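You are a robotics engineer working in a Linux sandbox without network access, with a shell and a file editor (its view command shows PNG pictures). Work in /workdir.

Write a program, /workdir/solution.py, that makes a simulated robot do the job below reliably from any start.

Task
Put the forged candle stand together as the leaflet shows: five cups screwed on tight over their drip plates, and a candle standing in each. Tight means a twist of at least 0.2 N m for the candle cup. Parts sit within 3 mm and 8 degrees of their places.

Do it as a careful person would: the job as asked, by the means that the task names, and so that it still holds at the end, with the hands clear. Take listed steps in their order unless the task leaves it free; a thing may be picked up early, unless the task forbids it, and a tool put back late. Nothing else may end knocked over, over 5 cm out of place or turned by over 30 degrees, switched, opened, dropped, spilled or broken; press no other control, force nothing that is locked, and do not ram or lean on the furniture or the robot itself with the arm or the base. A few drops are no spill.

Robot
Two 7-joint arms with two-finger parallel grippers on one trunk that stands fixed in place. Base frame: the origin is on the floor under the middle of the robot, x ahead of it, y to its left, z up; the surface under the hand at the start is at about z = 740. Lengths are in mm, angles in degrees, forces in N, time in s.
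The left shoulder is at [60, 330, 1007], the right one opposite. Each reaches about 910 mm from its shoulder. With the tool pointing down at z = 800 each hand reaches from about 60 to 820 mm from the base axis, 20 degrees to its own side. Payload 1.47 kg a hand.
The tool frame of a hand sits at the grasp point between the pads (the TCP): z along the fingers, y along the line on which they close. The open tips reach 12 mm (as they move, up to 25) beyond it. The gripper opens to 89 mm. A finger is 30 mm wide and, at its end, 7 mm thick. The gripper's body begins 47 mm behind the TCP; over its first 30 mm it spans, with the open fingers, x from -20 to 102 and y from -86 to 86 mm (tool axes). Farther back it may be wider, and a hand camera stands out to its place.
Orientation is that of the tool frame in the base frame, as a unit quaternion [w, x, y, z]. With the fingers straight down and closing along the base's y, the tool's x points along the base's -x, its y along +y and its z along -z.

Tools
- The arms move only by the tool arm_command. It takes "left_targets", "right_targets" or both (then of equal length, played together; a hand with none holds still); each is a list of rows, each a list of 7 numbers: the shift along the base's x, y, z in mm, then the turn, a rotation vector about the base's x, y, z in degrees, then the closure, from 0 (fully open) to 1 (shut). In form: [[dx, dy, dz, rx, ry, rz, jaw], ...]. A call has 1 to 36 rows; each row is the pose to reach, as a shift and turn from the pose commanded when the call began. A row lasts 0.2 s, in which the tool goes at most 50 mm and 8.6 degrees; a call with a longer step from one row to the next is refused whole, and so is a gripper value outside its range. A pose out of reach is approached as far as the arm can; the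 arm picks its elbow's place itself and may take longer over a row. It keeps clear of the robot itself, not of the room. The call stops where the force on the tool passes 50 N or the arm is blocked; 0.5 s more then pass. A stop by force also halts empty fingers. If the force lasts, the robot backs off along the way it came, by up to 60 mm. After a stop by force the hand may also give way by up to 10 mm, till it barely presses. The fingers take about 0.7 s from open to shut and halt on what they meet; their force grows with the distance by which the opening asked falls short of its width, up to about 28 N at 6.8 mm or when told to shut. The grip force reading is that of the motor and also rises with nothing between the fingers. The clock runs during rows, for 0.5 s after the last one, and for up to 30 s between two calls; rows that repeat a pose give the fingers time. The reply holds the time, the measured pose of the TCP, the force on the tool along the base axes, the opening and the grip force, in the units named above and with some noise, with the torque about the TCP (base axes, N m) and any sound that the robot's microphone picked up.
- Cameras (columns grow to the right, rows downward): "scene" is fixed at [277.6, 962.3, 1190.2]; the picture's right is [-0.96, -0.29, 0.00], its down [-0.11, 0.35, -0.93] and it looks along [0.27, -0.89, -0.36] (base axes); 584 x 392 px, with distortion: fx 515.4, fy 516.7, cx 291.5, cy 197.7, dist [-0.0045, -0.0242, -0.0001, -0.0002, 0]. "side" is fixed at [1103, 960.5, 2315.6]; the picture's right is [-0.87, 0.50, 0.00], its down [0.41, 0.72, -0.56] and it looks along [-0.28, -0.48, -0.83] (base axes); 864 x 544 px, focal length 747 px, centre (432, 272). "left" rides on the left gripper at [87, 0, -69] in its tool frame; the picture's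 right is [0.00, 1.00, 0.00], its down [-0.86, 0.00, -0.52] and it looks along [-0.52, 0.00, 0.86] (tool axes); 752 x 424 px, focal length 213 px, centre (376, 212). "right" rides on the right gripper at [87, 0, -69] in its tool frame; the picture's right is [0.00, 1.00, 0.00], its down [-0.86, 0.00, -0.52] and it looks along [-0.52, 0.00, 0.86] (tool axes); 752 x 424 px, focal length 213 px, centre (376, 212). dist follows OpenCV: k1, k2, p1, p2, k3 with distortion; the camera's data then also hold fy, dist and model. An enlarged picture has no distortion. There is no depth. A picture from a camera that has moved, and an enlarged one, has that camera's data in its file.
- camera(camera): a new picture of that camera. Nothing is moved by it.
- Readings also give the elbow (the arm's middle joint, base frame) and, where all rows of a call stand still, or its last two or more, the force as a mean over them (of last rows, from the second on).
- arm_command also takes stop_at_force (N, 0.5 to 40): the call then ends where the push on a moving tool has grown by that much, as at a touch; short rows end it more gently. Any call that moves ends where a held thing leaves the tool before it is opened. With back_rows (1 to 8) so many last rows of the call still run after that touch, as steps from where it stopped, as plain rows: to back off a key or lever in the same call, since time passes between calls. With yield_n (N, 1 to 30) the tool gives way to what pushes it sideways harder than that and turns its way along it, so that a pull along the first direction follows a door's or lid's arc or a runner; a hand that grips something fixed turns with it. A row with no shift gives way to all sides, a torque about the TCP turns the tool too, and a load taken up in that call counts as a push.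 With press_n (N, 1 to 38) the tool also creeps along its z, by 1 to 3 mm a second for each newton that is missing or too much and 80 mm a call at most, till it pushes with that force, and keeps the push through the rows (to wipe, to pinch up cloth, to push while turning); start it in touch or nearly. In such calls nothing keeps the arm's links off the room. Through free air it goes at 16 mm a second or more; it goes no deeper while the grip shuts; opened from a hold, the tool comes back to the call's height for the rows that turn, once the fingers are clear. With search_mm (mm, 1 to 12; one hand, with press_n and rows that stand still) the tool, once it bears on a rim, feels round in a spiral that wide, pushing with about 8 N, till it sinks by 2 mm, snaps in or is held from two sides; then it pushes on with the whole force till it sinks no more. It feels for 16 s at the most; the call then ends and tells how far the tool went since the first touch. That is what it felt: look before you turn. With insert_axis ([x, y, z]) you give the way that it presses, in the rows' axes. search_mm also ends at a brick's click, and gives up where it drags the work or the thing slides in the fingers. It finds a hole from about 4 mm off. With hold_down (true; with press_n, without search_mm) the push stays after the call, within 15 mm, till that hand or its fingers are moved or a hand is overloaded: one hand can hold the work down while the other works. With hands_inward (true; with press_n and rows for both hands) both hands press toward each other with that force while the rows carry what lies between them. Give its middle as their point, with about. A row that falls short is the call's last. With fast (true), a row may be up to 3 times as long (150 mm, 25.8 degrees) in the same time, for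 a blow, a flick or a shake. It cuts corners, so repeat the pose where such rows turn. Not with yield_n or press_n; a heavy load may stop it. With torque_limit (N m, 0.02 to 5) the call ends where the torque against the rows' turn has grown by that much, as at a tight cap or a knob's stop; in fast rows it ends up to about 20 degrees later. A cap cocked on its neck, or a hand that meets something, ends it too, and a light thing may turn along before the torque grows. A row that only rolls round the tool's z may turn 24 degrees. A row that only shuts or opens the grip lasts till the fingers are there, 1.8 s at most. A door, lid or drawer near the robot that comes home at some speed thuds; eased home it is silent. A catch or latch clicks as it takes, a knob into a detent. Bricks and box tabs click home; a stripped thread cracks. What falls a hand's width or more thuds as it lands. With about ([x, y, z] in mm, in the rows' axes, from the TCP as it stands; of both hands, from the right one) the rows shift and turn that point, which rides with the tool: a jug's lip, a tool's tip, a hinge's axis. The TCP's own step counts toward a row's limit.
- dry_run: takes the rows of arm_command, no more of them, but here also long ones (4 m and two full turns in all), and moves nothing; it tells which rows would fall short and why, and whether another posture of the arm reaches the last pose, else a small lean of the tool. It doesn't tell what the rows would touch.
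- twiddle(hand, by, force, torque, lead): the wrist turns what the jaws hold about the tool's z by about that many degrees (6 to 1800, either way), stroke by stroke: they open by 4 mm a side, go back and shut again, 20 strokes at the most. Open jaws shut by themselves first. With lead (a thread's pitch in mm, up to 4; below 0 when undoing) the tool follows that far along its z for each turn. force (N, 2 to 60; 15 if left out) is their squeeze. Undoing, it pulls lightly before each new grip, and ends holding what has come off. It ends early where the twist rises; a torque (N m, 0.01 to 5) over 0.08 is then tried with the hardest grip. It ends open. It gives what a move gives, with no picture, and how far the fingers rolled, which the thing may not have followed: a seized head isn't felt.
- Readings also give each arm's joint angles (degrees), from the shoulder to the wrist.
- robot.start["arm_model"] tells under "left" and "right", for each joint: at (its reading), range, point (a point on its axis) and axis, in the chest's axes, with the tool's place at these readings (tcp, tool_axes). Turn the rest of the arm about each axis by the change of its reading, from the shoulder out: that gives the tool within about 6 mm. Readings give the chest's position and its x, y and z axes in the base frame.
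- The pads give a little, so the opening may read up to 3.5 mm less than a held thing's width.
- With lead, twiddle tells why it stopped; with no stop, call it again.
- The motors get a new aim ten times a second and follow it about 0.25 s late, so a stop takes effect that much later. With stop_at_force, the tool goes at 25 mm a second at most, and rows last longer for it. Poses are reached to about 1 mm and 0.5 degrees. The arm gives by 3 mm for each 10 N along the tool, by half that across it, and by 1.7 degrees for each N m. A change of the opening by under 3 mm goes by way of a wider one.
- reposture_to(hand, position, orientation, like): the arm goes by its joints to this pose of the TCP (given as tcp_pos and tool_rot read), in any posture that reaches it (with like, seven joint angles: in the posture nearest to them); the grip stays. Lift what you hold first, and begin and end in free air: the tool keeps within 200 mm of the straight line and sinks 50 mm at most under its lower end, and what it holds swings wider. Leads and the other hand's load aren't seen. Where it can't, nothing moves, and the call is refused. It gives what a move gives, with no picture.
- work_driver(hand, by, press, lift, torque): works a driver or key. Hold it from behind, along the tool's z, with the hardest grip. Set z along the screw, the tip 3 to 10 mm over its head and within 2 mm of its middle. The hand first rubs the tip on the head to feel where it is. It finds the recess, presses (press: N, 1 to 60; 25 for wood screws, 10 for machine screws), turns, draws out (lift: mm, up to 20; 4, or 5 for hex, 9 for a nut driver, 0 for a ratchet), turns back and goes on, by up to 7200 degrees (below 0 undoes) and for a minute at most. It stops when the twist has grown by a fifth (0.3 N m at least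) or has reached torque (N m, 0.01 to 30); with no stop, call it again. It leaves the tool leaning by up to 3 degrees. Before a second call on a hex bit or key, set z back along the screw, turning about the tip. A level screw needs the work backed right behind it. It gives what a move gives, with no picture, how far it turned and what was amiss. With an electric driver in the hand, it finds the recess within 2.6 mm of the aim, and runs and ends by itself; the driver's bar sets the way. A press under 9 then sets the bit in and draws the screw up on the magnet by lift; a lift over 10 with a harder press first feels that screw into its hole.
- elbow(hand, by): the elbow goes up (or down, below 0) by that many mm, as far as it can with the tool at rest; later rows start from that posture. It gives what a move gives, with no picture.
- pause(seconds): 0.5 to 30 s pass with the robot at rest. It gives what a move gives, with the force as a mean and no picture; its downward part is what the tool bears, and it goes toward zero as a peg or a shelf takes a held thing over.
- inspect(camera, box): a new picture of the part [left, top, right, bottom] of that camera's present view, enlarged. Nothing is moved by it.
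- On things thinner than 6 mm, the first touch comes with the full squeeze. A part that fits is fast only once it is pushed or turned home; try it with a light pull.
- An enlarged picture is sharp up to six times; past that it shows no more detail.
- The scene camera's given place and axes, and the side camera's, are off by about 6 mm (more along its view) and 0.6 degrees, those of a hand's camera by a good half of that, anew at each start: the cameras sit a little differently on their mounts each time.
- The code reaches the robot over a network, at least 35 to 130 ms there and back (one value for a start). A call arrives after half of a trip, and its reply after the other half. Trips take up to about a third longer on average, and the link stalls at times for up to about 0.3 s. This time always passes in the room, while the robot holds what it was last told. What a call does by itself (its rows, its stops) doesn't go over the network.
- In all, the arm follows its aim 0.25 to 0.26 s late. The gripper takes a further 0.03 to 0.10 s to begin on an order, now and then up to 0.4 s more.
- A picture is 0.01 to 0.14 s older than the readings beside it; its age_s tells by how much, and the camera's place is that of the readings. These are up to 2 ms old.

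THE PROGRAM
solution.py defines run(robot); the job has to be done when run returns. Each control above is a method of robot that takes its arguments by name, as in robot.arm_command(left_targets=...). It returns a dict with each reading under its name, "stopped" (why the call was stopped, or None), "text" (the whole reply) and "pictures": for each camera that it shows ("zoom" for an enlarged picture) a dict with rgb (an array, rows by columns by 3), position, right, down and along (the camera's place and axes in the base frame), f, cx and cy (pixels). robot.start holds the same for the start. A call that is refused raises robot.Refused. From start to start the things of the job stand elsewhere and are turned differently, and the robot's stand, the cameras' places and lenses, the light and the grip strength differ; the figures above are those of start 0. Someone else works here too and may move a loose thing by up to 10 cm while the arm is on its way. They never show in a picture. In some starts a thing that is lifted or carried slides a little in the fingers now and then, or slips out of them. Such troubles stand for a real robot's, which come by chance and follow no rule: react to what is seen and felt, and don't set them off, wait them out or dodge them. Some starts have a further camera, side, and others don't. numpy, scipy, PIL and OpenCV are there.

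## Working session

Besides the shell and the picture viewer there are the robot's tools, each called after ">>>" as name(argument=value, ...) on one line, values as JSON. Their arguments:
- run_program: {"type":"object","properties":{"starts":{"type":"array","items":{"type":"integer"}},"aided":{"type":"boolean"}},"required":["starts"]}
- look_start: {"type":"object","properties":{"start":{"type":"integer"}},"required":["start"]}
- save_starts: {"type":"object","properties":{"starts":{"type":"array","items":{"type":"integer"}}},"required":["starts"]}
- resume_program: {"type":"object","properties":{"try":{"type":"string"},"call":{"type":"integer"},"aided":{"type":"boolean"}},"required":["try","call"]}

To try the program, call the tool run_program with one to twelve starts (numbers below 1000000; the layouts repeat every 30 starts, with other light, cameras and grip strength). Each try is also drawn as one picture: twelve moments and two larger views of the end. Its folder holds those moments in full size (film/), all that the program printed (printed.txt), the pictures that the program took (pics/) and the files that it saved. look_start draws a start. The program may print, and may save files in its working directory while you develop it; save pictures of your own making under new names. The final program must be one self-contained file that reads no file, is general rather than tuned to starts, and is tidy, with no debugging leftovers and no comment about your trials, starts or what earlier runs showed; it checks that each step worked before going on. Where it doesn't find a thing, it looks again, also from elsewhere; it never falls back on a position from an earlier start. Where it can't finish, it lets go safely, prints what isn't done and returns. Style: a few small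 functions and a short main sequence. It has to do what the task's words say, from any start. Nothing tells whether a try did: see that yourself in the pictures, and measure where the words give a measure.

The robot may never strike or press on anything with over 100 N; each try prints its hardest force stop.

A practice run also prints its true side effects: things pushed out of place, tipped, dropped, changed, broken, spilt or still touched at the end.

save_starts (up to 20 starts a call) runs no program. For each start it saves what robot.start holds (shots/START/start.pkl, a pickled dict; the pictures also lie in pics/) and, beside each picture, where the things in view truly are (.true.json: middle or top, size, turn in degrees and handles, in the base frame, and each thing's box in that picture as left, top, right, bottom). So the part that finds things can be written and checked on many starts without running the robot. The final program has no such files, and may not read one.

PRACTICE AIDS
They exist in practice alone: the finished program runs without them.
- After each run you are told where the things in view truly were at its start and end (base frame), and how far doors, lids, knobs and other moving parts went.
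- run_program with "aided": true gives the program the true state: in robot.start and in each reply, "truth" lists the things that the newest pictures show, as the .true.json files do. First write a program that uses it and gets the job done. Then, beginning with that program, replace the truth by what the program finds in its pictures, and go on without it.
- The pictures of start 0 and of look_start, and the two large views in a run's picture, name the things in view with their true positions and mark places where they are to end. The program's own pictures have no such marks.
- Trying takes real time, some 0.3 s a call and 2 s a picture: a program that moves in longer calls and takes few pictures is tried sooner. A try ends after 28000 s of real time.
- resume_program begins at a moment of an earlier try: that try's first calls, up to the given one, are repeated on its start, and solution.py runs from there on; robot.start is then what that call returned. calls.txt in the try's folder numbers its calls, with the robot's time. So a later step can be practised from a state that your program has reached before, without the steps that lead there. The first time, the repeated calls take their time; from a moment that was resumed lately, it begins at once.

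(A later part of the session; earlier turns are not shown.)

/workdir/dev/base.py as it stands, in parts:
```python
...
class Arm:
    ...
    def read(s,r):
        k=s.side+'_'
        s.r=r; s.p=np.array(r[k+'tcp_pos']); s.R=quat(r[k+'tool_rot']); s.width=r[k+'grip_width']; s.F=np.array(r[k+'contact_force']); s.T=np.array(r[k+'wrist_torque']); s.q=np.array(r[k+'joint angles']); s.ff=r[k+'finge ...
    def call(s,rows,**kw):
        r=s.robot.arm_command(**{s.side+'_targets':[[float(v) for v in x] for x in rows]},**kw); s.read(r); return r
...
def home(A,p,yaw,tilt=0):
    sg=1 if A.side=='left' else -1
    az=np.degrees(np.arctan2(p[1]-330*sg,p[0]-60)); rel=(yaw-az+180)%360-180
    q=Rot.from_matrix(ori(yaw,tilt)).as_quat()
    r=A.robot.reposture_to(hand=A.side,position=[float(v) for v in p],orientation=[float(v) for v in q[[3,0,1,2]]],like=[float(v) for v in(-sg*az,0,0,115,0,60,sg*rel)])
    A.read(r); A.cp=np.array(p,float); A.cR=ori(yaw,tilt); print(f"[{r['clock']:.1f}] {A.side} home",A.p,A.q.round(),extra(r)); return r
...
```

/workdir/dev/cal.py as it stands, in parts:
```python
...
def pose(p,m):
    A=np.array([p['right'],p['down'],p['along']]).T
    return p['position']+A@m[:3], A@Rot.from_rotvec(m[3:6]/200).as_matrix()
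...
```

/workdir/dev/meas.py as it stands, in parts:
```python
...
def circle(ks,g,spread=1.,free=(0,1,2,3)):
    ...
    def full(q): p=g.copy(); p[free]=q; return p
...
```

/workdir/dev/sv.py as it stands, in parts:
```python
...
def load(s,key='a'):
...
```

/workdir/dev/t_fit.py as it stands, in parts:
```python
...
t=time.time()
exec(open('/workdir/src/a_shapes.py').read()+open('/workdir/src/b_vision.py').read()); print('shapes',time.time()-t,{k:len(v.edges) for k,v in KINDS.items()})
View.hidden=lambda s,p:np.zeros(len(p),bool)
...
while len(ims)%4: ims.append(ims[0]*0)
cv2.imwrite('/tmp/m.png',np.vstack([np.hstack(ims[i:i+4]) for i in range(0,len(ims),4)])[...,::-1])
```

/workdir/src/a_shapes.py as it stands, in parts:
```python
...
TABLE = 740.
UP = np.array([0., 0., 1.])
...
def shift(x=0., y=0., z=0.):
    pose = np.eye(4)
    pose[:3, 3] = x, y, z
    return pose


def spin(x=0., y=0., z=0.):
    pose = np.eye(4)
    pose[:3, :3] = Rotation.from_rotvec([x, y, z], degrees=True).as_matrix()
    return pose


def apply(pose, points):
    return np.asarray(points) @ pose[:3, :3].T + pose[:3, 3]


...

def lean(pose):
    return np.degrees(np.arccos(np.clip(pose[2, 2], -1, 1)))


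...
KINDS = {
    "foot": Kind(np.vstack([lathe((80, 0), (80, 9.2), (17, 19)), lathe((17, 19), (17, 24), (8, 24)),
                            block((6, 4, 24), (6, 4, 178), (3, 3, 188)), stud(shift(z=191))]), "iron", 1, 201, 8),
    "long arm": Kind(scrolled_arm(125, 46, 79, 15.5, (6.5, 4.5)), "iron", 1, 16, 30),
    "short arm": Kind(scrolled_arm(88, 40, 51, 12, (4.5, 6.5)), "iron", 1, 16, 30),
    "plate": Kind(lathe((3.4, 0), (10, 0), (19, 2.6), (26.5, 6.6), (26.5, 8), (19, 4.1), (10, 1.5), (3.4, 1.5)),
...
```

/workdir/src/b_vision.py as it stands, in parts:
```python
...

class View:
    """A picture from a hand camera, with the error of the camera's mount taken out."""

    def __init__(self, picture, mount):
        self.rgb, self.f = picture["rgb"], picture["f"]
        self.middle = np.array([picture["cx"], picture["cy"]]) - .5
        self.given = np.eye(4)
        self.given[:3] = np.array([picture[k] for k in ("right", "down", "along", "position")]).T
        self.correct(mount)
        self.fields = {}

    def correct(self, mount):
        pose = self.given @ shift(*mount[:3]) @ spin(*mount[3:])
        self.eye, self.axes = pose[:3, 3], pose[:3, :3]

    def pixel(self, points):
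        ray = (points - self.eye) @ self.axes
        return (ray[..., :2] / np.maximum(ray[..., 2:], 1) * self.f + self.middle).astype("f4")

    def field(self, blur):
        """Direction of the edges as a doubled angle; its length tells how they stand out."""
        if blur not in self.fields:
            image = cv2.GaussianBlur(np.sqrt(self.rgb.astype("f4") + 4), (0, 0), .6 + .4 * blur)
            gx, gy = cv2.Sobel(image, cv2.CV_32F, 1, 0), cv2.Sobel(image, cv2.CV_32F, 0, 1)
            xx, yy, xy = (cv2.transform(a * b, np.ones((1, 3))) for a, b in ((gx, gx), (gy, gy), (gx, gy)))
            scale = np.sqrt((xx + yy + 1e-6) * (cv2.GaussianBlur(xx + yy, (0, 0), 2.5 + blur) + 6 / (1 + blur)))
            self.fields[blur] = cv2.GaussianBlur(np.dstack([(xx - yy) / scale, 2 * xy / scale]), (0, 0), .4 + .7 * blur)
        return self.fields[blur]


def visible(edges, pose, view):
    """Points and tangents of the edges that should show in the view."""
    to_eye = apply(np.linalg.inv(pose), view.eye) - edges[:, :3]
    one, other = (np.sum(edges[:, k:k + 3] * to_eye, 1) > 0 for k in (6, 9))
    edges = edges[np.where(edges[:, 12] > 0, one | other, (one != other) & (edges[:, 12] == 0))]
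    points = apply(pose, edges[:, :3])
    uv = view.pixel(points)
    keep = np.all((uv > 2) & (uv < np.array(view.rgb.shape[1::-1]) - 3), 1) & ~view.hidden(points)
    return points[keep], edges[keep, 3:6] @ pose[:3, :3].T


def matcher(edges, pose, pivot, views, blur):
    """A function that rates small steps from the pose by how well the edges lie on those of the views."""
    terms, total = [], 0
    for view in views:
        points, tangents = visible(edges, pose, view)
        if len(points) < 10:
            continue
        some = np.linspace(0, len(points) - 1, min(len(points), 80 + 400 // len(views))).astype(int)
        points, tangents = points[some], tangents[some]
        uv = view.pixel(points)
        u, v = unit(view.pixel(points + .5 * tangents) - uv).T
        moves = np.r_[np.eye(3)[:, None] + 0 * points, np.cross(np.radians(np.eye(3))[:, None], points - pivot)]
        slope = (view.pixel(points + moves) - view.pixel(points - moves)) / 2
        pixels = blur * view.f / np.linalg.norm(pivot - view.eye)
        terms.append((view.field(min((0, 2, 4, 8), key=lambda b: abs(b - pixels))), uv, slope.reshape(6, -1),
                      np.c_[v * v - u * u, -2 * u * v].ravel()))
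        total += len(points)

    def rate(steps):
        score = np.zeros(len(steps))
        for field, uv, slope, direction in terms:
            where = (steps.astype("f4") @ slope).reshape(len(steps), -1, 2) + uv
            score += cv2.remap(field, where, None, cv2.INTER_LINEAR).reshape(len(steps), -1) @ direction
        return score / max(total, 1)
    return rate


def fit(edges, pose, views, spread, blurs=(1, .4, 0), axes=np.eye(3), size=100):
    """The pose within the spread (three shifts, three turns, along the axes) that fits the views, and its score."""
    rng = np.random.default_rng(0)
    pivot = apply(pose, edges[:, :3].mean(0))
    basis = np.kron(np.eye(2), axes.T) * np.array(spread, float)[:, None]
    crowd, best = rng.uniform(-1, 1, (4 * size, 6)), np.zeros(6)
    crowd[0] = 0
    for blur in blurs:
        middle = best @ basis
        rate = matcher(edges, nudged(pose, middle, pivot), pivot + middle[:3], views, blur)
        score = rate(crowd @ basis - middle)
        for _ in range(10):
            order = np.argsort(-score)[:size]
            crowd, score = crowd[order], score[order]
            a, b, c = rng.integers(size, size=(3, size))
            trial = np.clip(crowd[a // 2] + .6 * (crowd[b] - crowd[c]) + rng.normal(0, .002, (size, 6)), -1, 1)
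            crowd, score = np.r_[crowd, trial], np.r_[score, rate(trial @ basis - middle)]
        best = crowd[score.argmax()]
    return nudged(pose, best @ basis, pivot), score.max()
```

View /workdir/start0/pics/000_side.png

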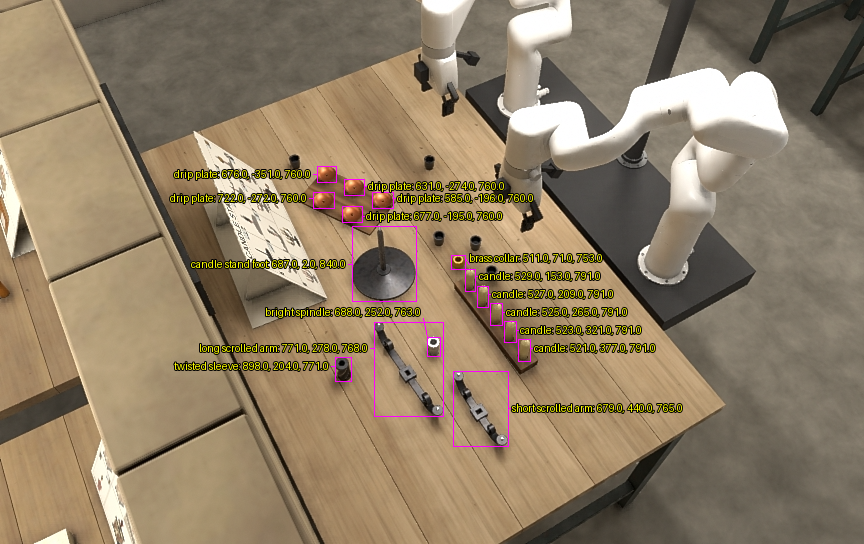

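```bash
cd /workdir; ls runs/005_start0 runs/010_start0; for r in 005 006; do cut -c1-210 runs/${r}_start0/printed.txt | sed 's/q=\[[^]]*\]//' | head -32; echo; done; cut -c1-230 runs/010_start0/printed.txt | sed 's/q=\[[^]]*\]//' | sed -n '18,48p'
```

```text
runs/005_start0:
calls.txt
film
film.png
pics
printed.txt
solution.py

runs/010_start0:
calls.txt
film
film.png
pics
printed.txt
solution.py
/workdir/runs/005_start0
[5.2] left move n=23 to [ 450.  250. 1020.] err [-0.1  0.6 -0.1] [0.11 0.11 0.  ] w=88.7 ff=0.0 F=[-0.1 -0.3  0. ] T=[ 0.    0.   -0.01]  stop=None 
[10.4] right move n=23 to [ 450. -250. 1020.] err [ 0.8 -0.3 -0.2] [0.23 0.11 0.23] w=89.0 ff=0.1 F=[ 0.5 -1.   0.4] T=[-0.01  0.02 -0.02]  stop=None 
[12.5] left move n=5 to [600. 300. 900.] err [-0.8 -0.4  0.2] [-0.14  0.09  0.08] w=88.7 ff=0.2 F=[-0.3 -0.2 -0.5] T=[0.   0.02 0.01]  stop=None 
[15.1] left move n=7 to [ 560.   60. 1020.] err [1.  0.6 0.4] [-0.05 -0.27 -0.04] w=88.7 ff=0.1 F=[0.1 0.3 0.7] T=[-0.03  0.04 -0.02]  stop=None 
[17.1] left move n=6 to [ 450.  300. 1020.] err [-0.9 -0.6 -0.3] [-0.34 -0.11  0.11] w=88.7 ff=0.1 F=[ 0.4 -0.2  0.1] T=[ 0.   -0.02  0.  ]  stop=None 
[18.7] right move n=5 to [ 600. -230.  860.] err [-0.6  0.5  0.1] [-0.18  0.07 -0.37] w=89.0 ff=0.1 F=[ 0.2 -0.3 -0.2] T=[-0.03  0.06 -0.03]  stop=None 
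[20.9] right move n=7 to [450.   0. 860.] err [-0.7 -1.  -0.3] [ 0.05 -0.42  0.07] w=89.0 ff=0.1 F=[-0.4 -0.2 -0.2] T=[0.05 0.01 0.03]  stop=None 

[1.8] left move n=5 to [ 300.  330. 1020.] err [ 0.1  0.  -0.5] [-0.11 -0.11  0.  ] w=88.7 ff=0.0 F=[-0.1 -0.8  0.1] T=[-0.01  0.    0.  ]  stop=None 
[3.0] right move n=3 to [ 400. -300. 1020.] err [ 0.   0.8 -1.1] [ 0.11 -0.11  0.  ] w=89.0 ff=0.1 F=[ 0.4 -0.2  0.1] T=[0.02 0.   0.02]  stop=None 
[4.8] right move n=6 to [ 400.1 -190.   809.1] err [ 0.19 -0.6   1.37] [-0.11  0.16 -0.04] w=89.0 ff=0.1 F=[ 0.5  0.1 -0.4] T=[ 0.01  0.01 -0.02]  stop=None 
[7.0] right move n=6 to [ 400. -300. 1020.] err [-0.5  0.8  0.9] [ 0.34 -0.    0.23] w=89.0 ff=0.1 F=[-0.5  0.6  0.4] T=[0.   0.01 0.  ]  stop=None 
[9.2] right move n=7 to [ 556.9 -215.7  806.3] err [ 1.01 -0.82 -2.73] [-0.03  0.05 -0.67] w=89.0 ff=0.0 F=[-0.1 -0.3 -0.3] T=[0.01 0.01 0.01]  stop=None 
[12.4] right move n=7 to [ 400. -300. 1020.] err [ 0.8 -0.8  0.6] [ 0.23 -0.23  0.23] w=89.0 ff=0.1 F=[ 0.  -0.2  0.5] T=[ 0.   -0.02  0.01]  stop=None 
[15.4] right move n=10 to [480.3  40.3 816. ] err [-0.25  0.35 -0.4 ] [-0.42  0.01  0.  ] w=89.0 ff=0.1 F=[ 0.4 -0.2 -0.2] T=[-0.02 -0.04  0.02]  stop=None 
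[18.1] right move n=10 to [ 400. -300. 1020.] err [-1.1  1.5  1.5] [ 0.23 -0.11  0.  ] w=89.0 ff=0.1 F=[ 0.2 -0.1 -0.7] T=[-0.07 -0.01 -0.02]  stop=None 
[20.8] right move n=9 to [645.4 -17.4 958.8] err [ 1.11 -1.   -0.77] [ 0.2  -0.16 -0.12] w=89.0 ff=0.0 F=[ 1.2 -0.6 -0.6] T=[ 0.    0.01 -0.02]  stop=None 
[23.4] right move n=9 to [ 400. -300. 1020.] err [ 0.8 -0.8 -0.4] [ 0.11 -0.11  0.34] w=89.0 ff=0.0 F=[-0.1 -0.2 -0.1] T=[-0.01 -0.01 -0.01]  stop=None 
[26.0] left move n=7 to [466.8 265.  849.6] err [0.08 0.9  1.16] [ 0.11 -0.13  0.3 ] w=88.7 ff=0.2 F=[-0.7  0.1  0.2] T=[ 0.03 -0.01  0.02]  stop=None 
[28.1] left move n=7 to [ 400.  300. 1050.] err [-0.6 -1.7 -1. ] [-0.34  0.11 -0.23] w=88.7 ff=0.0 F=[-0.5  0.  -0.5] T=[-0.03  0.04 -0.01]  stop=None 
[30.6] left move n=9 to [730.6 278.  863.3] err [0.59 1.2  0.34] [0.33 0.36 0.16] w=88.7 ff=0.1 F=[ 0.7 -0.5  0.5] T=[0.01 0.   0.03]  stop=None 
[33.4] left move n=9 to [ 400.  300. 1050.] err [ 1.3 -0.1 -0.9] [-0.23 -0.46  0.  ] w=88.7 ff=0.0 F=[ 0.4 -0.2 -1.7] T=[ 0.    0.03 -0.01]  stop=None 
T 26.368800163269043
[36.5] left move n=11 to [420. 250. 950.] err [-2.8  2.1  8. ] [0.32 0.03 5.69] w=88.7 ff=0.0 F=[0.9 0.3 0.3] T=[-0.03 -0.02  0.01]  stop=None left hand out of reach
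[37.7] left move n=3 to [328.4 269.2 871.4] err [-1.88  0.6  -0.83] [-0.14 -0.15 -0.08] w=88.7 ff=0.0 F=[-0.1  0.2 -1. ] T=[-0.01 -0.03 -0.01]  stop=None 
[38.9] left move n=8 to [286.  216.  888.1] err [ 35.2   45.2  -13.64] [-25.67   8.23  47.5 ] w=88.7 ff=0.2 F=[-0.7 -0.8 -0.2] T=[ 0.01  0.03 -0.02]  stop=None left 
[39.9] left move n=12 to [339.3 260.  871.4] err [-19.14   0.8    2.77] [ 2.15 -4.14 93.18] w=88.7 ff=0.0 F=[ 0.1 -0.1 -0.4] T=[0.01 0.   0.  ]  stop=None left hand 
[40.8] left move n=18 to [286.  304.  888.1] err [ 33.9  -43.6  -13.04] [-15.36  29.5  134.52] w=88.7 ff=0.1 F=[ 0.6  0.5 -0.1] T=[-0.04 -0.02  0.  ]  stop=None left
[45.8] left move n=21 to [328.4 250.8 871.4] err [-0.28 -0.6  -0.03] [-0.09  0.11 -0.03] w=88.7 ff=0.1 F=[-0.9 -0.6  0.1] T=[-0.02  0.    0.03]  stop=None 
[47.9] left move n=14 to [245.5 260.  921. ] err [ 44.77  -4.3  -24.99] [ 16.04  13.59 -50.86] w=88.7 ff=0.1 F=[-0.2  0.4  0.3] T=[-0.02 -0.02  0.02]  stop=None left
[50.3] left move n=8 to [ 420.  300. 1000.] err [ 0.4 -1.2  0.6] [0.   0.11 0.11] w=88.7 ff=0.0 F=[ 0.6  0.2 -0.4] T=[0.01 0.01 0.03]  stop=None 
[53.7] right move n=10 to [ 420. -250.  950.] err [-4.6 -2.8  6.2] [-0.5  -0.12 -5.85] w=89.0 ff=0.0 F=[-1.  -0.4  0.2] T=[0.02 0.   0.  ]  stop=None right hand out 
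[54.9] right move n=3 to [ 328.4 -269.2  871.4] err [0.42 0.1  0.87] [ 0.07  0.09 -0.03] w=89.0 ff=0.1 F=[-0.3 -0.1 -0.7] T=[ 0.02 -0.01 -0.01]  stop=None 
[56.0] right move n=8 to [ 286.  -216.   888.1] err [ 36.5  -45.2  -12.44] [ 25.94   8.   -47.37] w=89.0 ff=0.1 F=[-1.3  0.2  0. ] T=[-0.01  0.    0.02]  stop=None r
[57.8] right move n=12 to [ 339.3 -260.   871.4] err [-17.54   0.2    4.67] [ -1.74  -4.18 -93.65] w=89.0 ff=0.0 F=[ 0.   0.3 -0.6] T=[ 0.01 -0.03  0.  ]  stop=None 
[58.7] right move n=18 to [ 286.  -304.   888.1] err [ 35.8   44.2  -12.04] [  15.65   29.39 -134.69] w=89.0 ff=0.0 F=[-0.3 -0.3  0.5] T=[ 0.   -0.02  0.01]  stop=No
[63.8] right move n=21 to [ 328.4 -250.8  871.4] err [ 0.32  0.1  -0.43] [-0.15 -0.    0.1 ] w=89.0 ff=0.2 F=[ 0.2 -0.1  0.7] T=[ 0.    0.03 -0.01]  stop=None 
[66.0] right move n=14 to [ 245.5 -260.   921. ] err [ 44.57   5.5  -24.89] [-16.27  13.5   51.43] w=89.0 ff=0.1 F=[0.3 0.3 0.4] T=[ 0.03  0.02 -0.02]  stop=None rig
[68.5] right move n=8 to [ 420. -300. 1000.] err [-0.4 -0.2 -0.4] [-0.23  0.11 -0.23] w=89.0 ff=0.1 F=[-0.1 -0.7  0.2] T=[ 0.03 -0.03  0.03]  stop=None 
T 70.12103390693665

   see foot [([627.0, 10.0, 844.0], -69.0, 3, [739.0, 949.0], [160.0, 160.0, 201.0])]
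[20.4] left move n=6 to [627.  -8. 910.] err [ 1.4  8.4 -1.8] [1.05 0.18 0.3 ] w=8.1 ff=27.9 F=[-2.3 10.3 -1.3] T=[ 0.41 -0.02  0.03]  stop=None 
   see foot [([628.0, 2.0, 842.0], -68.0, 2, [739.0, 946.0], [160.0, 160.0, 201.0])]
[22.5] left move n=7 to [627.  -8. 910.] err [-5.7 -5.9 -3.6] [-0.19  0.45 -0.8 ] w=8.1 ff=28.3 F=[-6.4 -4.6 -4.4] T=[-0.21  0.07 -0.1 ]  stop=None 
   see foot [([621.0, -14.0, 841.0], -49.0, 0, [740.0, 941.0], [160.0, 160.0, 201.0])]
[25.0] left move n=4 to [627.  -8. 985.] err [ 0.3 -1.3  1.4] [ 0.32  0.39 -0.08] w=8.1 ff=27.6 F=[  0.2  -0.3 -20.9] T=[ 0.01  0.02 -0.02]  stop=None 
[29.5] left move n=15 to [330. -30. 985.] err [ 0.9 -1.1  1.5] [ 0.44  0.38 -0.27] w=8.1 ff=28.3 F=[ -0.1   0.5 -19.6] T=[ 0.02  0.02 -0.03]  stop=None 
[31.6] left move n=4 to [330. -30. 915.] err [ 0.8 -0.9  0.9] [ 0.5   0.23 -0.25] w=8.1 ff=28.3 F=[  0.3   0.7 -20.6] T=[0.03 0.03 0.02]  stop=None 
[33.0] left move n=4 to [330. -30. 904.] err [ 0.8 -1.5  3.1] [ 0.2   0.1  -0.31] w=8.1 ff=27.5 F=[  1.   -1.4 -18.4] T=[-0.04  0.03 -0.03]  stop=None 
[35.1] left grip 40 -> w=39.8 ff=0.1 p=[329.9 -30.8 905.1] F=[0.  0.  0.1] T=[ 0.    0.   -0.01] 
[36.2] left move n=3 to [ 330.  -30. 1000.] err [-0.2  1.3 -1.9] [-0.13 -0.24  0.16] w=39.8 ff=0.1 F=[ 0.  -0.8 -0.5] T=[-0.01  0.02 -0.01]  stop=None 
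   see foot [([331.0, -32.0, 840.0], -45.0, 0, [740.0, 940.0], [160.0, 160.0, 201.0])]
[38.1] left home [778.5 213.4 974.9] [-16.  31.  28.  95. -37.  17.  27.] 
[39.5] left grip 50 -> w=49.7 ff=0.0 p=[778.9 213.1 974.5] F=[-0.8 -0.4 -0.9] T=[ 0.03  0.03 -0.01] 
[41.0] left move n=4 to [851.7 211.  840. ] err [-1.28  0.14  0.38] [-0.05  0.04  0.05] w=49.7 ff=0.1 F=[-0.6  0.1 -0.9] T=[ 0.03 -0.02  0.  ]  stop=None 
   see sleeve [([898.0, 204.0, 771.0], 28.0, 0, [740.0, 802.0], [30.0, 30.0, 62.0])]
[42.5] left move n=4 to [891.4 205.  795.4] err [1.72 0.41 1.67] [-0.07 -0.21  0.05] w=49.7 ff=0.1 F=[ 0.4 -0.8  0.6] T=[-0.03  0.04  0.  ]  stop=None 
[43.5] left grip 0 -> w=30.5 ff=27.7 p=[892.3 204.5 796.7] F=[-1.1  0.1  1.6] T=[-0.02  0.02 -0.04] 
[44.6] left move n=2 to [876.4 205.  825.4] err [-0.28  1.21 -1.73] [0.33 0.27 0.07] w=29.5 ff=28.0 F=[-1.2  0.1 -1.6] T=[-0.03  0.03  0.02]  stop=None 
   weight [-0.12, 0.16, -2.18] [-0.01 -0.02  0.01] 29.5
   see sleeve [([880.0, 205.0, 798.0], 35.0, 1, [767.0, 829.0], [30.0, 30.0, 62.0])]
[47.1] left move n=3 to [791.4 205.  905.4] err [ 0.52 -0.79  0.37] [ 0.08 -0.22 -0.02] w=29.5 ff=28.4 F=[ 0.1  0.1 -2.6] T=[0.   0.02 0.  ]  stop=None 
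[49.0] left move n=5 to [633.4 131.  855.4] err [-0.38  1.21  0.07] [-0.17 -0.05  0.01] w=29.5 ff=28.3 F=[ 0.  -0.1 -1.7] T=[-0.01  0.01 -0.02]  stop=None 
[50.1] left move n=2 to [633.4 131.  799.4] err [ 1.12 -0.49  0.07] [-0.13 -0.06 -0.09] w=29.5 ff=27.9 F=[-0.4 -0.7 -1.4] T=[0.01 0.02 0.03]  stop=None 
[51.1] left move n=1 to [633.4 131.  787.4] err [ 0.22 -0.49 10.07] [-0.06 -0.06  0.05] w=29.5 ff=28.3 F=[-0.5  0.4 -2.1] T=[ 0.02 -0.01 -0.01]  stop=stopped in row 1 (left hand): the force on
[52.3] left grip 50 -> w=50.2 ff=0.0 p=[633.8 130.5 797.8] F=[-0.6 -0.7  0.2] T=[ 0.   -0.01 -0.04] 
[53.3] left move n=2 to [594.1 136.5 842.4] err [-0.1   0.23  0.61] [-0.18 -0.2   0.01] w=50.2 ff=0.1 F=[-0.2 -0.9  0.8] T=[ 0.02 -0.02  0.03]  stop=None 
   see sleeve [([639.0, 129.0, 771.0], 36.0, 0, [740.0, 802.0], [30.0, 30.0, 62.0])]
[55.8] left move n=6 to [639. 129. 860.] err [-0.2 -0.9  0.1] [ 0.23  0.34 -0.46] w=50.2 ff=0.1 F=[ 0.6 -0.2 -0.2] T=[ 0.    0.01 -0.03]  stop=None 
[57.0] left move n=2 to [639. 129. 812.] err [-0.1  0.3 -0.6] [ 0.   -0.11  0.11] w=50.2 ff=0.0 F=[-0.4 -0.8  0.7] T=[-0.01  0.01 -0.02]  stop=None 
[58.1] left grip 0 -> w=31.1 ff=28.2 p=[638.9 129.2 811.5] F=[ 0.5  0.1 -0.1] T=[0.09 0.   0.01] 
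```

```bash
cd /workdir; cat > solution.py <<'E'
import sys; sys.path.insert(0,'/workdir/dev')
from base import *
import pickle
def run(robot):
    L=Arm(robot,'left'); R=Arm(robot,'right')
    home(R,(280,-600,1060),-50); home(L,(330,150,1000),-20)
    rng=np.random.default_rng(0); log=[]
    def go(d,n=1,hold=0,tag='',**kw):
        p,Q=L.p.copy(),L.R.copy(); rows=[[*(np.array(d)*k/n),0,0,0,L.jaw] for k in range(1,n+1)]; rows+=rows[-1:]*hold
        r=L.call(rows,**kw); log.append((tag,np.array(d,float),L.p-p,Rot.from_matrix(L.R@Q.T).as_rotvec(degrees=True),r['clock'],L.p.copy()))
    for k in range(3): go([0,0,0],tag='zero')
    for s in (.3,.3,.3,.3,-.3,-.3,-.3,-.3,.6,.6,-.6,-.6,1,1,-1,-1,2,-2): go([s,0,0],tag='x')
    for s in (.3,.3,.3,.3,-.3,-.3,-.3,-.3,.6,.6,-.6,-.6,1,1,-1,-1,2,-2): go([0,s,0],tag='y')
    for k in range(3):
        go([0,0,30],tag='up')
        for j in range(4): go([0,0,-7.5],tag='down',stop_at_force=4)
    for k in range(4):
        go([*rng.normal(0,10,2),0],hold=6,tag='hold'); go([0,0,0],hold=4,tag='still')
    for k in range(3):
        goal=L.p+[*rng.normal(0,15,2),0]
        for j in range(5): go(goal-L.p,tag='iter')
    pickle.dump(log,open('log.pkl','wb'))
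E
```

```text
(no output)
```

>>> run_program(starts=[0], aided=true)

```text
start 0: the program ran to its end; ended at 77 s after 79 calls; force stops 0; side effects: none; picture: runs/014_start0/film.png
truly, at the start (base frame, mm): candle stand foot middle [687.0, 2.0, 840.0], turned -68.0 degrees; twisted sleeve middle [898.0, 204.0, 771.0], turned 28.0 degrees; long scrolled arm middle [771.0, 278.0, 768.0], turned -87.0 degrees; brass collar middle [511.0, 71.0, 753.0], turned -136.0 degrees; short scrolled arm middle [679.0, 440.0, 765.0], turned 91.0 degrees; bright spindle middle [688.0, 252.0, 763.0], turned 15.0 degrees; drip plate middle [585.0, -196.0, 760.0], turned -60.0 degrees; candle middle [521.0, 377.0, 791.0], turned -88.0 degrees; drip plate middle [631.0, -274.0, 760.0], turned -60.0 degrees; candle middle [523.0, 321.0, 791.0], turned -88.0 degrees; drip plate middle [676.0, -351.0, 760.0], turned -60.0 degrees; candle middle [525.0, 265.0, 791.0], turned -88.0 degrees; drip plate middle [677.0, -195.0, 760.0], turned -60.0 degrees; candle middle [527.0, 209.0, 791.0], turned -88.0 degrees; drip plate middle [722.0, -272.0, 760.0], turned -60.0 degrees; candle middle [529.0, 153.0, 791.0], turned -88.0 degrees
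truly, at the end (base frame, mm): candle stand foot middle [687.0, 2.0, 840.0], turned -68.0 degrees; twisted sleeve middle [898.0, 204.0, 771.0], turned 28.0 degrees; long scrolled arm middle [771.0, 278.0, 768.0], turned -87.0 degrees; brass collar middle [511.0, 71.0, 753.0], turned -136.0 degrees; short scrolled arm middle [679.0, 440.0, 765.0], turned 91.0 degrees; bright spindle middle [688.0, 252.0, 763.0], turned 15.0 degrees; drip plate middle [585.0, -196.0, 760.0], turned -60.0 degrees; candle middle [521.0, 377.0, 791.0], turned -88.0 degrees; drip plate middle [631.0, -274.0, 760.0], turned -60.0 degrees; candle middle [523.0, 321.0, 791.0], turned -88.0 degrees; drip plate middle [676.0, -351.0, 760.0], turned -60.0 degrees; candle middle [525.0, 265.0, 791.0], turned -88.0 degrees; drip plate middle [677.0, -195.0, 760.0], turned -60.0 degrees; candle middle [527.0, 209.0, 791.0], turned -88.0 degrees; drip plate middle [722.0, -272.0, 760.0], turned -60.0 degrees; candle middle [529.0, 153.0, 791.0], turned -88.0 degrees
[3.5] right home [ 279.5 -599.9 1060. ] [-50. -26.  -1. 126.   0.  79.  -1.] 
[7.5] left home [330.3 150.  999.8] [ 34. -30.   0. 139.   0.  71.  13.]
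```

```bash
cd /workdir; python3 -c "
import pickle,glob,numpy as np
np.set_printoptions(suppress=True,precision=1,linewidth=200)
L=pickle.load(open(sorted(glob.glob('runs/*/log.pkl'))[-1],'rb'))
for t,d,a,r,c,p in L: print(t,d,a,r.round(1))
" | tr -s ' ' | paste - - 
```

```text
zero [0. 0. 0.] [0.1 0. 0. ] [ 0. -0. -0.1]	zero [0. 0. 0.] [0. 0. 0.] [0. 0. 0.]
zero [0. 0. 0.] [0. 0. 0.] [0. 0. 0.]	x [0.3 0. 0. ] [0. 0. 0.] [0. 0. 0.]
x [0.3 0. 0. ] [0. 0. 0.] [0. 0. 0.]	x [0.3 0. 0. ] [0.9 0.2 0.3] [0. 0. 0.]
x [0.3 0. 0. ] [-0.1 0. -0.1] [0. 0. 0.]	x [-0.3 0. 0. ] [0. 0. 0.] [0. 0. 0.]
x [-0.3 0. 0. ] [-1.1 -0.2 -0.1] [0. 0. 0.]	x [-0.3 0. 0. ] [0.1 0. 0. ] [0. 0. 0.]
x [-0.3 0. 0. ] [0. 0. 0.] [0. 0. 0.]	x [0.6 0. 0. ] [0. 0. 0.] [0. 0. 0.]
x [0.6 0. 0. ] [1.3 0.3 0.1] [0. 0. 0.]	x [-0.6 0. 0. ] [-1.2 -0.4 0. ] [0. 0. 0.]
x [-0.6 0. 0. ] [0.1 0. 0.1] [0. 0. 0.]	x [1. 0. 0.] [0. 0. 0.] [0. 0. 0.]
x [1. 0. 0.] [ 1. 0.4 -0.1] [0. 0. 0.]	x [-1. 0. 0.] [-0.1 -0.1 0. ] [0. 0. 0.]
x [-1. 0. 0.] [-1.2 -0.6 -0.1] [0. 0. 0.]	x [2. 0. 0.] [2. 0.8 0. ] [0. 0. 0.]
x [-2. 0. 0.] [-2. -0.5 -0.1] [0. 0. 0.]	y [0. 0.3 0. ] [0.1 0. 0.1] [0. 0. 0.]
y [0. 0.3 0. ] [-0.5 0.9 0.1] [0. 0. 0.]	y [0. 0.3 0. ] [ 0.1 -0.1 0.1] [0. 0. 0.]
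y [0. 0.3 0. ] [-0.1 0. 0. ] [0. 0. 0.]	y [ 0. -0.3 0. ] [0. 0. 0.] [0. 0. 0.]
y [ 0. -0.3 0. ] [0. 0. 0.] [0. 0. 0.]	y [ 0. -0.3 0. ] [0. 0. 0.] [0. 0. 0.]
y [ 0. -0.3 0. ] [ 0.2 -0.9 -0.2] [0. 0. 0.]	y [0. 0.6 0. ] [-0.2 0.9 0. ] [0. 0. 0.]
y [0. 0.6 0. ] [ 0.1 -0.1 0. ] [0. 0. 0.]	y [ 0. -0.6 0. ] [0. 0. 0.] [0. 0. 0.]
y [ 0. -0.6 0. ] [0. 0. 0.] [0. 0. 0.]	y [0. 1. 0.] [0. 0. 0.] [0. 0. 0.]
y [0. 1. 0.] [0.8 1.5 0.1] [0. 0. 0.]	y [ 0. -1. 0.] [ 0.1 -1. -0.1] [0. 0. 0.]
y [ 0. -1. 0.] [-0.8 -1.2 0.3] [0. 0. 0.]	y [0. 2. 0.] [ 0.1 2.5 -0.2] [0. 0. 0.]
y [ 0. -2. 0.] [-0.1 -2.2 0.2] [0. 0. 0.]	up [ 0. 0. 30.] [ 0.3 -0.7 30. ] [0. 0. 0.]
down [ 0. 0. -7.5] [ 0. 0.1 -7.5] [ 0.1 0.1 -0. ]	down [ 0. 0. -7.5] [ 0. 0.6 -7.8] [-0.1 -0.1 0.1]
down [ 0. 0. -7.5] [ 0.1 -0.4 -7.3] [ 0.1 0.1 -0.1]	down [ 0. 0. -7.5] [-0.1 0. -7.8] [-0.1 -0.1 0. ]
up [ 0. 0. 30.] [-0.2 0.2 30.3] [0. 0. 0.]	down [ 0. 0. -7.5] [ 0.4 -0.3 -7.8] [ 0.1 0.1 -0. ]
down [ 0. 0. -7.5] [-0.2 0.4 -7.2] [-0.1 -0.1 0.1]	down [ 0. 0. -7.5] [ 0.1 -0.1 -7.7] [ 0.1 0.1 -0.1]
down [ 0. 0. -7.5] [ 0.1 0. -7.2] [-0.1 -0.1 0. ]	up [ 0. 0. 30.] [-0.4 0.5 29.4] [0. 0. 0.]
down [ 0. 0. -7.5] [ 0.5 -0.5 -7.4] [ 0.1 0.1 -0. ]	down [ 0. 0. -7.5] [ 0. 0.2 -7.3] [0. 0. 0.]
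down [ 0. 0. -7.5] [-0.5 -0.2 -7.7] [-0.1 -0.1 0. ]	down [ 0. 0. -7.5] [ 0.2 0.1 -7.6] [ 0.1 0.1 -0. ]
hold [ 1.3 -1.3 0. ] [ 1.6 -1.5 -0.3] [-0.1 -0.1 0. ]	still [0. 0. 0.] [0. 0. 0.] [0. 0. 0.]
hold [6.4 1. 0. ] [6.1 0.8 0.1] [0. 0. 0.]	still [0. 0. 0.] [0. 0. 0.] [0. 0. 0.]
hold [-5.4 3.6 0. ] [-4.6 3.5 0. ] [0. 0. 0.]	still [0. 0. 0.] [0. 0. 0.] [0. 0. 0.]
hold [13. 9.5 0. ] [12.6 9.6 -0.1] [0. 0. 0.]	still [0. 0. 0.] [0. 0. 0.] [0. 0. 0.]
iter [-10.6 -19. 0. ] [-10.8 -18.6 -0.1] [ 0.1 -0. 0.1]	iter [ 0.2 -0.4 0.1] [0.3 0. 1.2] [-0.1 0. -0.1]
iter [-0.1 -0.4 -1.1] [-0.8 -0.3 -1.6] [0. 0. 0.]	iter [ 0.7 -0.1 0.5] [ 1.5 -0.7 0.3] [0. 0. 0.]
iter [-0.8 0.6 0.2] [-1.3 0.6 0.8] [0. 0. 0.]	iter [-9.3 0.6 0. ] [-9.1 0.6 -0.8] [-0. 0. 0.1]
iter [-0.2 0. 0.8] [-0.2 -0.4 1.2] [ 0. -0. -0.1]	iter [-0. 0.4 -0.4] [-0.1 1.3 -0.1] [0. 0. 0.]
iter [ 0.1 -0.9 -0.3] [ 0.4 -1.3 0.1] [0. 0. 0.]	iter [-0.3 0.4 -0.4] [-0.9 -0.3 -0.9] [0. 0. 0.]
iter [-34.9 -3.3 0. ] [-35. -2.8 -0.9] [ 0.1 -0.1 0. ]	iter [ 0.1 -0.5 0.9] [ 0.2 -1. 1.5] [-0.1 0.1 -0. ]
iter [-0.1 0.5 -0.6] [-0.2 1.1 -1.2] [0. 0. 0.]	iter [ 0.1 -0.6 0.6] [ 0.2 -1.1 1.2] [0. 0. 0.]
iter [-0.1 0.5 -0.6] [-0.5 1.1 -0.3] [0. 0. 0.]	
```

```bash
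cd /workdir; python3 - <<'E'
s=open('src/a_shapes.py').read()
s=s.replace('''def lean(pose):''','''def aim(point, yaw, tilt=0):
    """A tool pose: fingers down and camera toward the yaw, then the fingers tilted that way."""
    return shift(*point) @ spin(z=yaw) @ spin(y=-tilt) @ spin(x=180)


def lean(pose):''')
s+='''

class Thing:
    """A part, or the stand with all that is on it."""

    def __init__(self, name, pose):
        self.name, self.pose, self.kind = name, pose, KINDS[name]
        self.edges, self.parts = self.kind.edges, []
        self.outline = thinned(self.edges[:, :3], 4)

    def points(self):
        return apply(self.pose, self.outline)

    def add(self, part):
        """Takes the part on where it now is."""
        place = np.linalg.inv(self.pose) @ part.pose
        edges = part.edges.copy()
        edges[:, :12] = (edges[:, :12].reshape(-1, 3) @ place[:3, :3].T).reshape(-1, 12)
        edges[:, :3] += place[:3, 3]
        self.edges, self.outline = np.r_[self.edges, edges], np.r_[self.outline, apply(place, part.outline)]
        self.parts.append((part.name, place))

    def places(self, name):
        return [self.pose @ place for other, place in self.parts if other == name]


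def thinned(points, spacing):
    return points[np.unique(np.round(points / spacing), axis=0, return_index=True)[1]]


def fingertip(width):
    """How far the fingers reach beyond the TCP at this opening."""
    return np.sqrt(55 ** 2 - (35.5 - .491 * (89 - width)) ** 2) - 30


def gripper(width):
    """Boxes (low corner, high corner) round the fingers, their links, the body and the camera, in tool axes."""
    half, tip = width / 2, fingertip(width)
    side = np.array([[(-15.5, half, tip - 14), (15.5, half + 9, tip)], [(-15.5, half, -35), (15.5, half + 18, tip - 14)],
                     [(-18, half, -80), (18, 52 + .38 * width, -35)]])
    return np.r_[side, np.sort(side * (1, -1, 1), 1),
                 [[(-20, -52, -80), (33, 52, -47)], [(-57, -52, -140), (38, 52, -80)], [(-48, -48, -290), (48, 48, -140)],
                  [(70, -15, -100), (110, 15, -62)], [(36, -15, -125), (95, 15, -90)]]]
'''
open('src/a_shapes.py','w').write(s)
s=open('src/b_vision.py').read()
s=s.replace('''class View:''','''CAMERA = shift(86.63, .05, -69.25) @ spin(y=-31.14) @ spin(z=90)


class View:''').replace('''picture, mount):
        self.rgb, self.f = picture["rgb"], picture["f"]''','''picture, mount, width):
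        self.rgb, self.f, self.width = picture["rgb"], picture["f"], width''').replace('''        self.correct(mount)
''','''        self.tool = self.given @ np.linalg.inv(CAMERA)
        self.correct(mount)
''')
s=s.replace('''    def field(self''','''    def shows(self, points):
        """Which points are in the picture and not behind the gripper."""
        uv = self.pixel(points)
        rays = apply(np.linalg.inv(self.tool), points) - CAMERA[:3, 3]
        cuts = (gripper(self.width)[:7, :, None] - CAMERA[:3, 3]) / rays
        behind = np.any(cuts.min(1).max(2) < np.minimum(cuts.max(1).min(2), 1), 0) & (rays[:, 0] < 0)
        return np.all((uv > 2) & (uv < np.array(self.rgb.shape[1::-1]) - 3), 1) & ~behind

    def field(self''')
a=s.index('def visible'); b=s.index('def matcher')
s=s[:a]+'''def visible(edges, pose, view, blockers):
    """Points and tangents of the edges that should show in the view."""
    to_eye = apply(np.linalg.inv(pose), view.eye) - edges[:, :3]
    one, other = (np.einsum("ij,ij->i", edges[:, k:k + 3], to_eye) > 0 for k in (6, 9))
    points = np.r_[apply(pose, edges[:, :3]), blockers]
    some = np.flatnonzero(np.where(edges[:, 12] > 0, one | other, (one != other) & (edges[:, 12] == 0)))
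    some = some[view.shows(points[some])]
    depth = np.linalg.norm(points - view.eye, axis=1)
    cell = (view.pixel(points) * depth[:len(edges)].mean() / view.f / 2.5).clip(0, 999).astype(int) @ (1, 1000)
    cell = np.unique(cell, return_inverse=True)[1]
    nearest = np.full(len(points), np.inf)
    np.minimum.at(nearest, cell, depth)
    some = some[depth[some] < nearest[cell[some]] + 10]
    return points[some], edges[some, 3:6] @ pose[:3, :3].T


'''+s[b:]
s=s.replace('def matcher(edges, pose, pivot, views, blur):','def matcher(edges, pose, pivot, views, blockers, blur):').replace('visible(edges, pose, view)\n        if','visible(edges, pose, view, blockers)\n        if')
s=s.replace('def fit(edges, pose, views, spread, blurs=(1, .4, 0), axes=np.eye(3), size=100):','def fit(edges, pose, views, spread, blockers=np.zeros((0, 3)), blurs=(1, .4, 0), axes=np.eye(3), size=100):').replace('views, blur)\n        score','views, blockers, blur)\n        score')
open('src/b_vision.py','w').write(s)
E
cat > src/c_find.py <<'E'


# ---------------------------------------------------------------- finding things

# Logarithms of red/green and green/blue, counted from the colour of the table.
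PALETTE = {"table": [(0, 0), (.01, -.03)], "iron": [(-.11, -.22), (-.06, -.13)],
           "wax": [(-.08, .03), (-.03, .1), (.03, .2)], "brown": [(.1, .05)],
           "copper": [(.27, .16), (.39, .23)], "brass": [(.08, .4), (.15, .7)]}
COLOURS = [*PALETTE, "white", "dark"]
CELL = np.array([3., 3., 7.])
CORNER = np.array([130., -750., TABLE + 4])
GRID = (340, 530, 14)


def colours(view):
    """For each pixel its place in COLOURS, from 1; 0 where the gripper shows."""
    image = np.log(cv2.GaussianBlur(view.rgb.astype("f4"), (0, 0), .6) + 10)
    spots = np.mgrid[250:850:8, -500:650:8, TABLE:TABLE + 1].reshape(3, -1).T
    u, v = view.pixel(spots).astype(int).T
    inside = (u > 100) & (u < 650) & (v > 0) & (v < 240)
    red, green, blue = (image - np.median(image[v[inside], u[inside]], 0)).transpose(2, 0, 1)
    found = np.argmin([np.min([np.hypot(1.7 * (red - green - a), green - blue - b) for a, b in shades], 0)
                       for shades in PALETTE.values()], 0)
    found[(found == 1) & (green > .15)] = COLOURS.index("white")
    found[(found == 0) & (green < -.5)] = COLOURS.index("dark")
    fingers = [(345, 222), (407, 222), (470, 330), (500, 365), (620, 385), (660, 424),
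               (92, 424), (132, 385), (252, 365), (282, 330)]
    return cv2.fillPoly((found + 1).astype("u1"), [np.array(fingers)], 0)


def calibrate(views):
    """The error of a camera's mount: that for which its views agree on the grain of the table."""
    middle = np.mean([view.eye[1] for view in views])
    spots = np.mgrid[230:900:1.5, middle - 420:middle + 380:1.5, TABLE:TABLE + 1][..., 0].transpose(1, 2, 0)
    greys = [np.log(view.rgb.astype("f4").mean(2) + 4) for view in views]
    bares = [cv2.erode(cv2.medianBlur((colours(view) == 1).astype("u1"), 3), np.ones((9, 9)), borderValue=0)
             for view in views]
    mount = np.zeros(6)
    for blur in (4, 4, 3, 2, 2, 1.2, 1.2, 1.2, 1.2):
        terms, used = [], []
        for view, grey, bare in zip(views, greys, bares):
            uv, ray = view.pixel(spots), spots[::3, ::3] - view.eye
            bare = cv2.remap(bare, uv, None, cv2.INTER_NEAREST).astype("f4")
            grey = cv2.remap(grey, uv, None, cv2.INTER_LINEAR) * bare
            grain = np.subtract(*(cv2.GaussianBlur(grey, (0, 0), s) / (cv2.GaussianBlur(bare, (0, 0), s) + 1e-4)
                                  for s in (blur, 2.5 * blur)))
            gx, gy = (g[::3, ::3] for g in np.gradient(grain, 1.5))
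            slope = np.dstack([gx, gy, -(gx * ray[..., 0] + gy * ray[..., 1]) / ray[..., 2]])
            terms.append(np.dstack([grain[::3, ::3], slope @ view.axes, np.radians(np.cross(ray, slope)) @ view.axes]))
            used.append((bare[::3, ::3] > 0) & (np.linalg.norm(ray, axis=2) < 520))
        terms, used = np.array(terms), np.array(used)
        terms = (terms - (terms * used[..., None]).sum(0) / (used.sum(0)[..., None] + 1e-6))[used & (used.sum(0) > 1)]
        error, slope = terms[:, 0], terms[:, 1:]
        weighted = slope.T / (1 + (error / 3 / np.median(abs(error))) ** 2)
        mount += 1.5 * np.linalg.solve(weighted @ slope, weighted @ error)
        for view in views:
            view.correct(mount)
    return mount


def vote(views):
    """For each colour, the share of the views that see it through each cell of a grid over the table."""
    votes = np.zeros((len(COLOURS), GRID[2], *GRID[:2]), "f4")
    spots = np.indices(GRID[:2]).transpose(1, 2, 0) * CELL[:2] + CORNER[:2]
    for view in views:
        found = colours(view)
        weight = np.clip(2.2 - np.linalg.norm(spots - view.eye[:2], axis=2) / 280, 0, 1).astype("f4")
        lens = np.c_[np.eye(3, 2) * view.f, np.r_[view.middle, 1]] @ view.axes.T
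        for level in range(GRID[2]):
            warp = lens @ np.c_[(0, CELL[1], 0), (CELL[0], 0, 0), CORNER + level * CELL * UP - view.eye]
            seen = cv2.warpPerspective(found, warp, GRID[1::-1], flags=cv2.INTER_NEAREST | cv2.WARP_INVERSE_MAP)
            for index in range(len(COLOURS)):
                votes[index, level] += (seen == index + 1) * weight
    votes /= np.maximum(votes.sum(0), 1.2)
    return dict(zip(COLOURS, votes.transpose(0, 2, 3, 1)))


def fixtures(votes):
    """Points on the candle rack, the plates' board and the leaflet."""
    points = []
    for share, least in ((votes["brown"][..., 1] + votes["copper"][..., 1] + votes["wax"][..., 1] / 2, 700),
                         (votes["white"][..., 0], 2500)):
        labels, _ = ndimage.label(ndimage.binary_opening(ndimage.uniform_filter(share, 3) > .55, iterations=3))
        for label in np.flatnonzero(np.bincount(labels.ravel())[1:] > least) + 1:
            cells = np.argwhere(labels == label)
            middle, sides, turn = cv2.minAreaRect((cells * CELL[:2] + CORNER[:2]).astype("f4"))
            print("fixture", least, len(cells), np.round(middle), np.round(sides), round(turn))
    return points


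def resting(name, fallen):
    """The ways in which a thing of this kind rests on the table, with its middle over the origin."""
    kind = KINDS[name]
    if not fallen:
        return [shift(z=TABLE + {"plate": 16, "candle": 5}.get(name, 0))]
    turns = {"plate": (0, 180), "cup": (90, 180), "candle": (0, 90)}.get(name, (90,))
    poses = [spin(x=turn) @ shift(z=-kind.height / 2) for turn in turns]
    return [shift(z=TABLE - apply(pose, kind.edges[:, :3])[:, 2].min()) @ pose for pose in poses]


def guesses(name, rest, votes, count):
    """The poses at which the shape best fills cells of its colour with free cells round them."""
    own = {"steel": ("iron", "white", "dark"), "iron": ("iron", "dark")}.get(KINDS[name].colour, [KINDS[name].colour])
    filled = 1 - votes["table"]
    evidence = .3 * filled * (sum(votes.values()) > .9) + .7 * sum(votes[colour] for colour in own)
    cells = np.argwhere(evidence[..., :4].max(2) > .4)
    body = thinned(apply(rest, KINDS[name].edges[:, :3]), 4)
    body = body[body[:, 2] < TABLE + 95]
    halo = np.vstack([body + apply(spin(z=turn), (11, 0, 0)) for turn in range(0, 360, 45)])
    halo = halo[cKDTree(body[:, :2]).query(halo[:, :2])[0] > 8]
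    yaws = np.arange(0, 360, 8) if "arm" in name or abs(rest[2, 2]) < .9 else [0]

    def share(points, yaw):
        points = apply(spin(z=yaw), points[np.random.default_rng(0).integers(len(points), size=120)])
        x, y, z = np.round((points - CORNER * UP) / CELL).astype(int).T
        index = (cells @ (GRID[1], 1))[:, None] * GRID[2] + (x * GRID[1] + y) * GRID[2] + z.clip(0)
        return evidence.take(index, mode="clip").mean(1)
    evidence = np.ascontiguousarray(evidence)
    scores = np.array([share(body, yaw) - .6 * share(halo, yaw) for yaw in yaws])
    best, poses = scores.max(0), []
    while len(poses) < count and best.max() > .15:
        index = best.argmax()
        poses.append(shift(*cells[index] * CELL[:2] + CORNER[:2]) @ spin(z=yaws[scores[:, index].argmax()]) @ rest)
        best[np.linalg.norm(cells - cells[index], axis=1) < 7] = 0
    return poses


def nearest_views(views, point, count=5):
    return sorted((view for view in views if view.shows(point[None])[0]),
                  key=lambda view: np.linalg.norm(view.eye - point))[:count]
E
cat > dev/lib.py <<'E'
import glob,pickle,os,sys,time
exec(''.join(open(f).read() for f in sorted(glob.glob('/workdir/src/[a-y]_*.py'))))
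np.set_printoptions(suppress=True,precision=2,linewidth=200)
NAMES={'candle stand foot':'foot','twisted sleeve':'sleeve','long scrolled arm':'long arm','short scrolled arm':'short arm','brass collar':'collar','bright spindle':'spindle','drip plate':'plate','candle':'candle'}
def load(s,key='a'):
    f=sorted(glob.glob(f'/workdir/runs/*_start{s}/survey.pkl'))[-1]; S=pickle.load(open(f,'rb')); c=f.replace('survey','mount2')
    if not os.path.exists(c): pickle.dump({k:calibrate([View(p,np.zeros(6),9) for p in S['a'][k]]) for k in('left','right')},open(c,'wb'))
    M=pickle.load(open(c,'rb'))
    if key not in S: return None,None
    return [View(p,M[k],p.get('width',9)) for k in M for p in S[key][k]],S[key]['truth']
def draw(v,edges,pose,blockers=np.zeros((0,3)),im=None,col=(0,255,0)):
    if im is None: im=(255*(v.rgb/255.)**.7).astype('u1')
    for u in v.pixel(visible(edges,pose,v,blockers)[0]): cv2.circle(im,tuple((u*8).round().astype(int).tolist()),7,col,-1,cv2.LINE_AA,3)
    return im
def sheet(ims,cols=2,sc=1.,f='/tmp/m.png'):
    W,H=int(752*sc),int(424*sc); o=[]
    for i in ims:
        k=min(W/i.shape[1],H/i.shape[0]); i=cv2.resize(i,None,fx=k,fy=k,interpolation=cv2.INTER_AREA)[:H,:W]; c=np.zeros((H,W,3),'u1'); c[:i.shape[0],:i.shape[1]]=i; o.append(c)
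    while len(o)%cols: o.append(o[0]*0)
    cv2.imwrite(f,np.vstack([np.hstack(o[i:i+cols]) for i in range(0,len(o),cols)])[...,::-1])
E
cat > /tmp/t1.py <<'E'
exec(open('/workdir/dev/lib.py').read())
print(CAMERA)
for s in (0,1,2):
    t=time.time(); V,T=load(s); print(s,time.time()-t)
    M=pickle.load(open(f'/workdir/runs/013_start{s}/mount.pkl','rb')); M2=pickle.load(open(f'/workdir/runs/013_start{s}/mount2.pkl','rb'))
    for k in M: print(np.r_[M[k][:3],np.degrees(M[k][3:6]/200)],M2[k])
    t=time.time(); votes=vote(V); print('vote',time.time()-t); fixtures(votes)
    if s==0:
      for name in KINDS:
        t=time.time(); out=[]
        for g in guesses(name,resting(name,False)[0],votes,KINDS[name].count+3):
            p,sc=fit(KINDS[name].edges,g,nearest_views(V,g[:3,3]),[7,7,0,0,0,8 if 'arm' in name else 90 if name=='foot' else 0],blurs=(2,0),size=40)
            out.append(f'{p[0,3]:.0f},{p[1,3]:.0f}:{sc:.2f}')
        print(name,round(time.time()-t,1),*out)
E
python3 /tmp/t1.py
```

```text
[[  0.    -0.86  -0.52  86.63]
 [  1.     0.     0.     0.05]
 [  0.    -0.52   0.86 -69.25]
 [  0.     0.     0.     1.  ]]
0 7.835905313491821Traceback (most recent call last):
  File "/tmp/t1.py", line 5, in <module>
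    M=pickle.load(open(f'/workdir/runs/013_start{s}/mount.pkl','rb')); M2=pickle.load(open(f'/workdir/runs/013_start{s}/mount2.pkl','rb'))
                  ~~~~^^^^^^^^^^^^^^^^^^^^^^^^^^^^^^^^^^^^^^^^^^^^^^
FileNotFoundError: [Errno 2] No such file or directory: '/workdir/runs/013_start0/mount.pkl'
```

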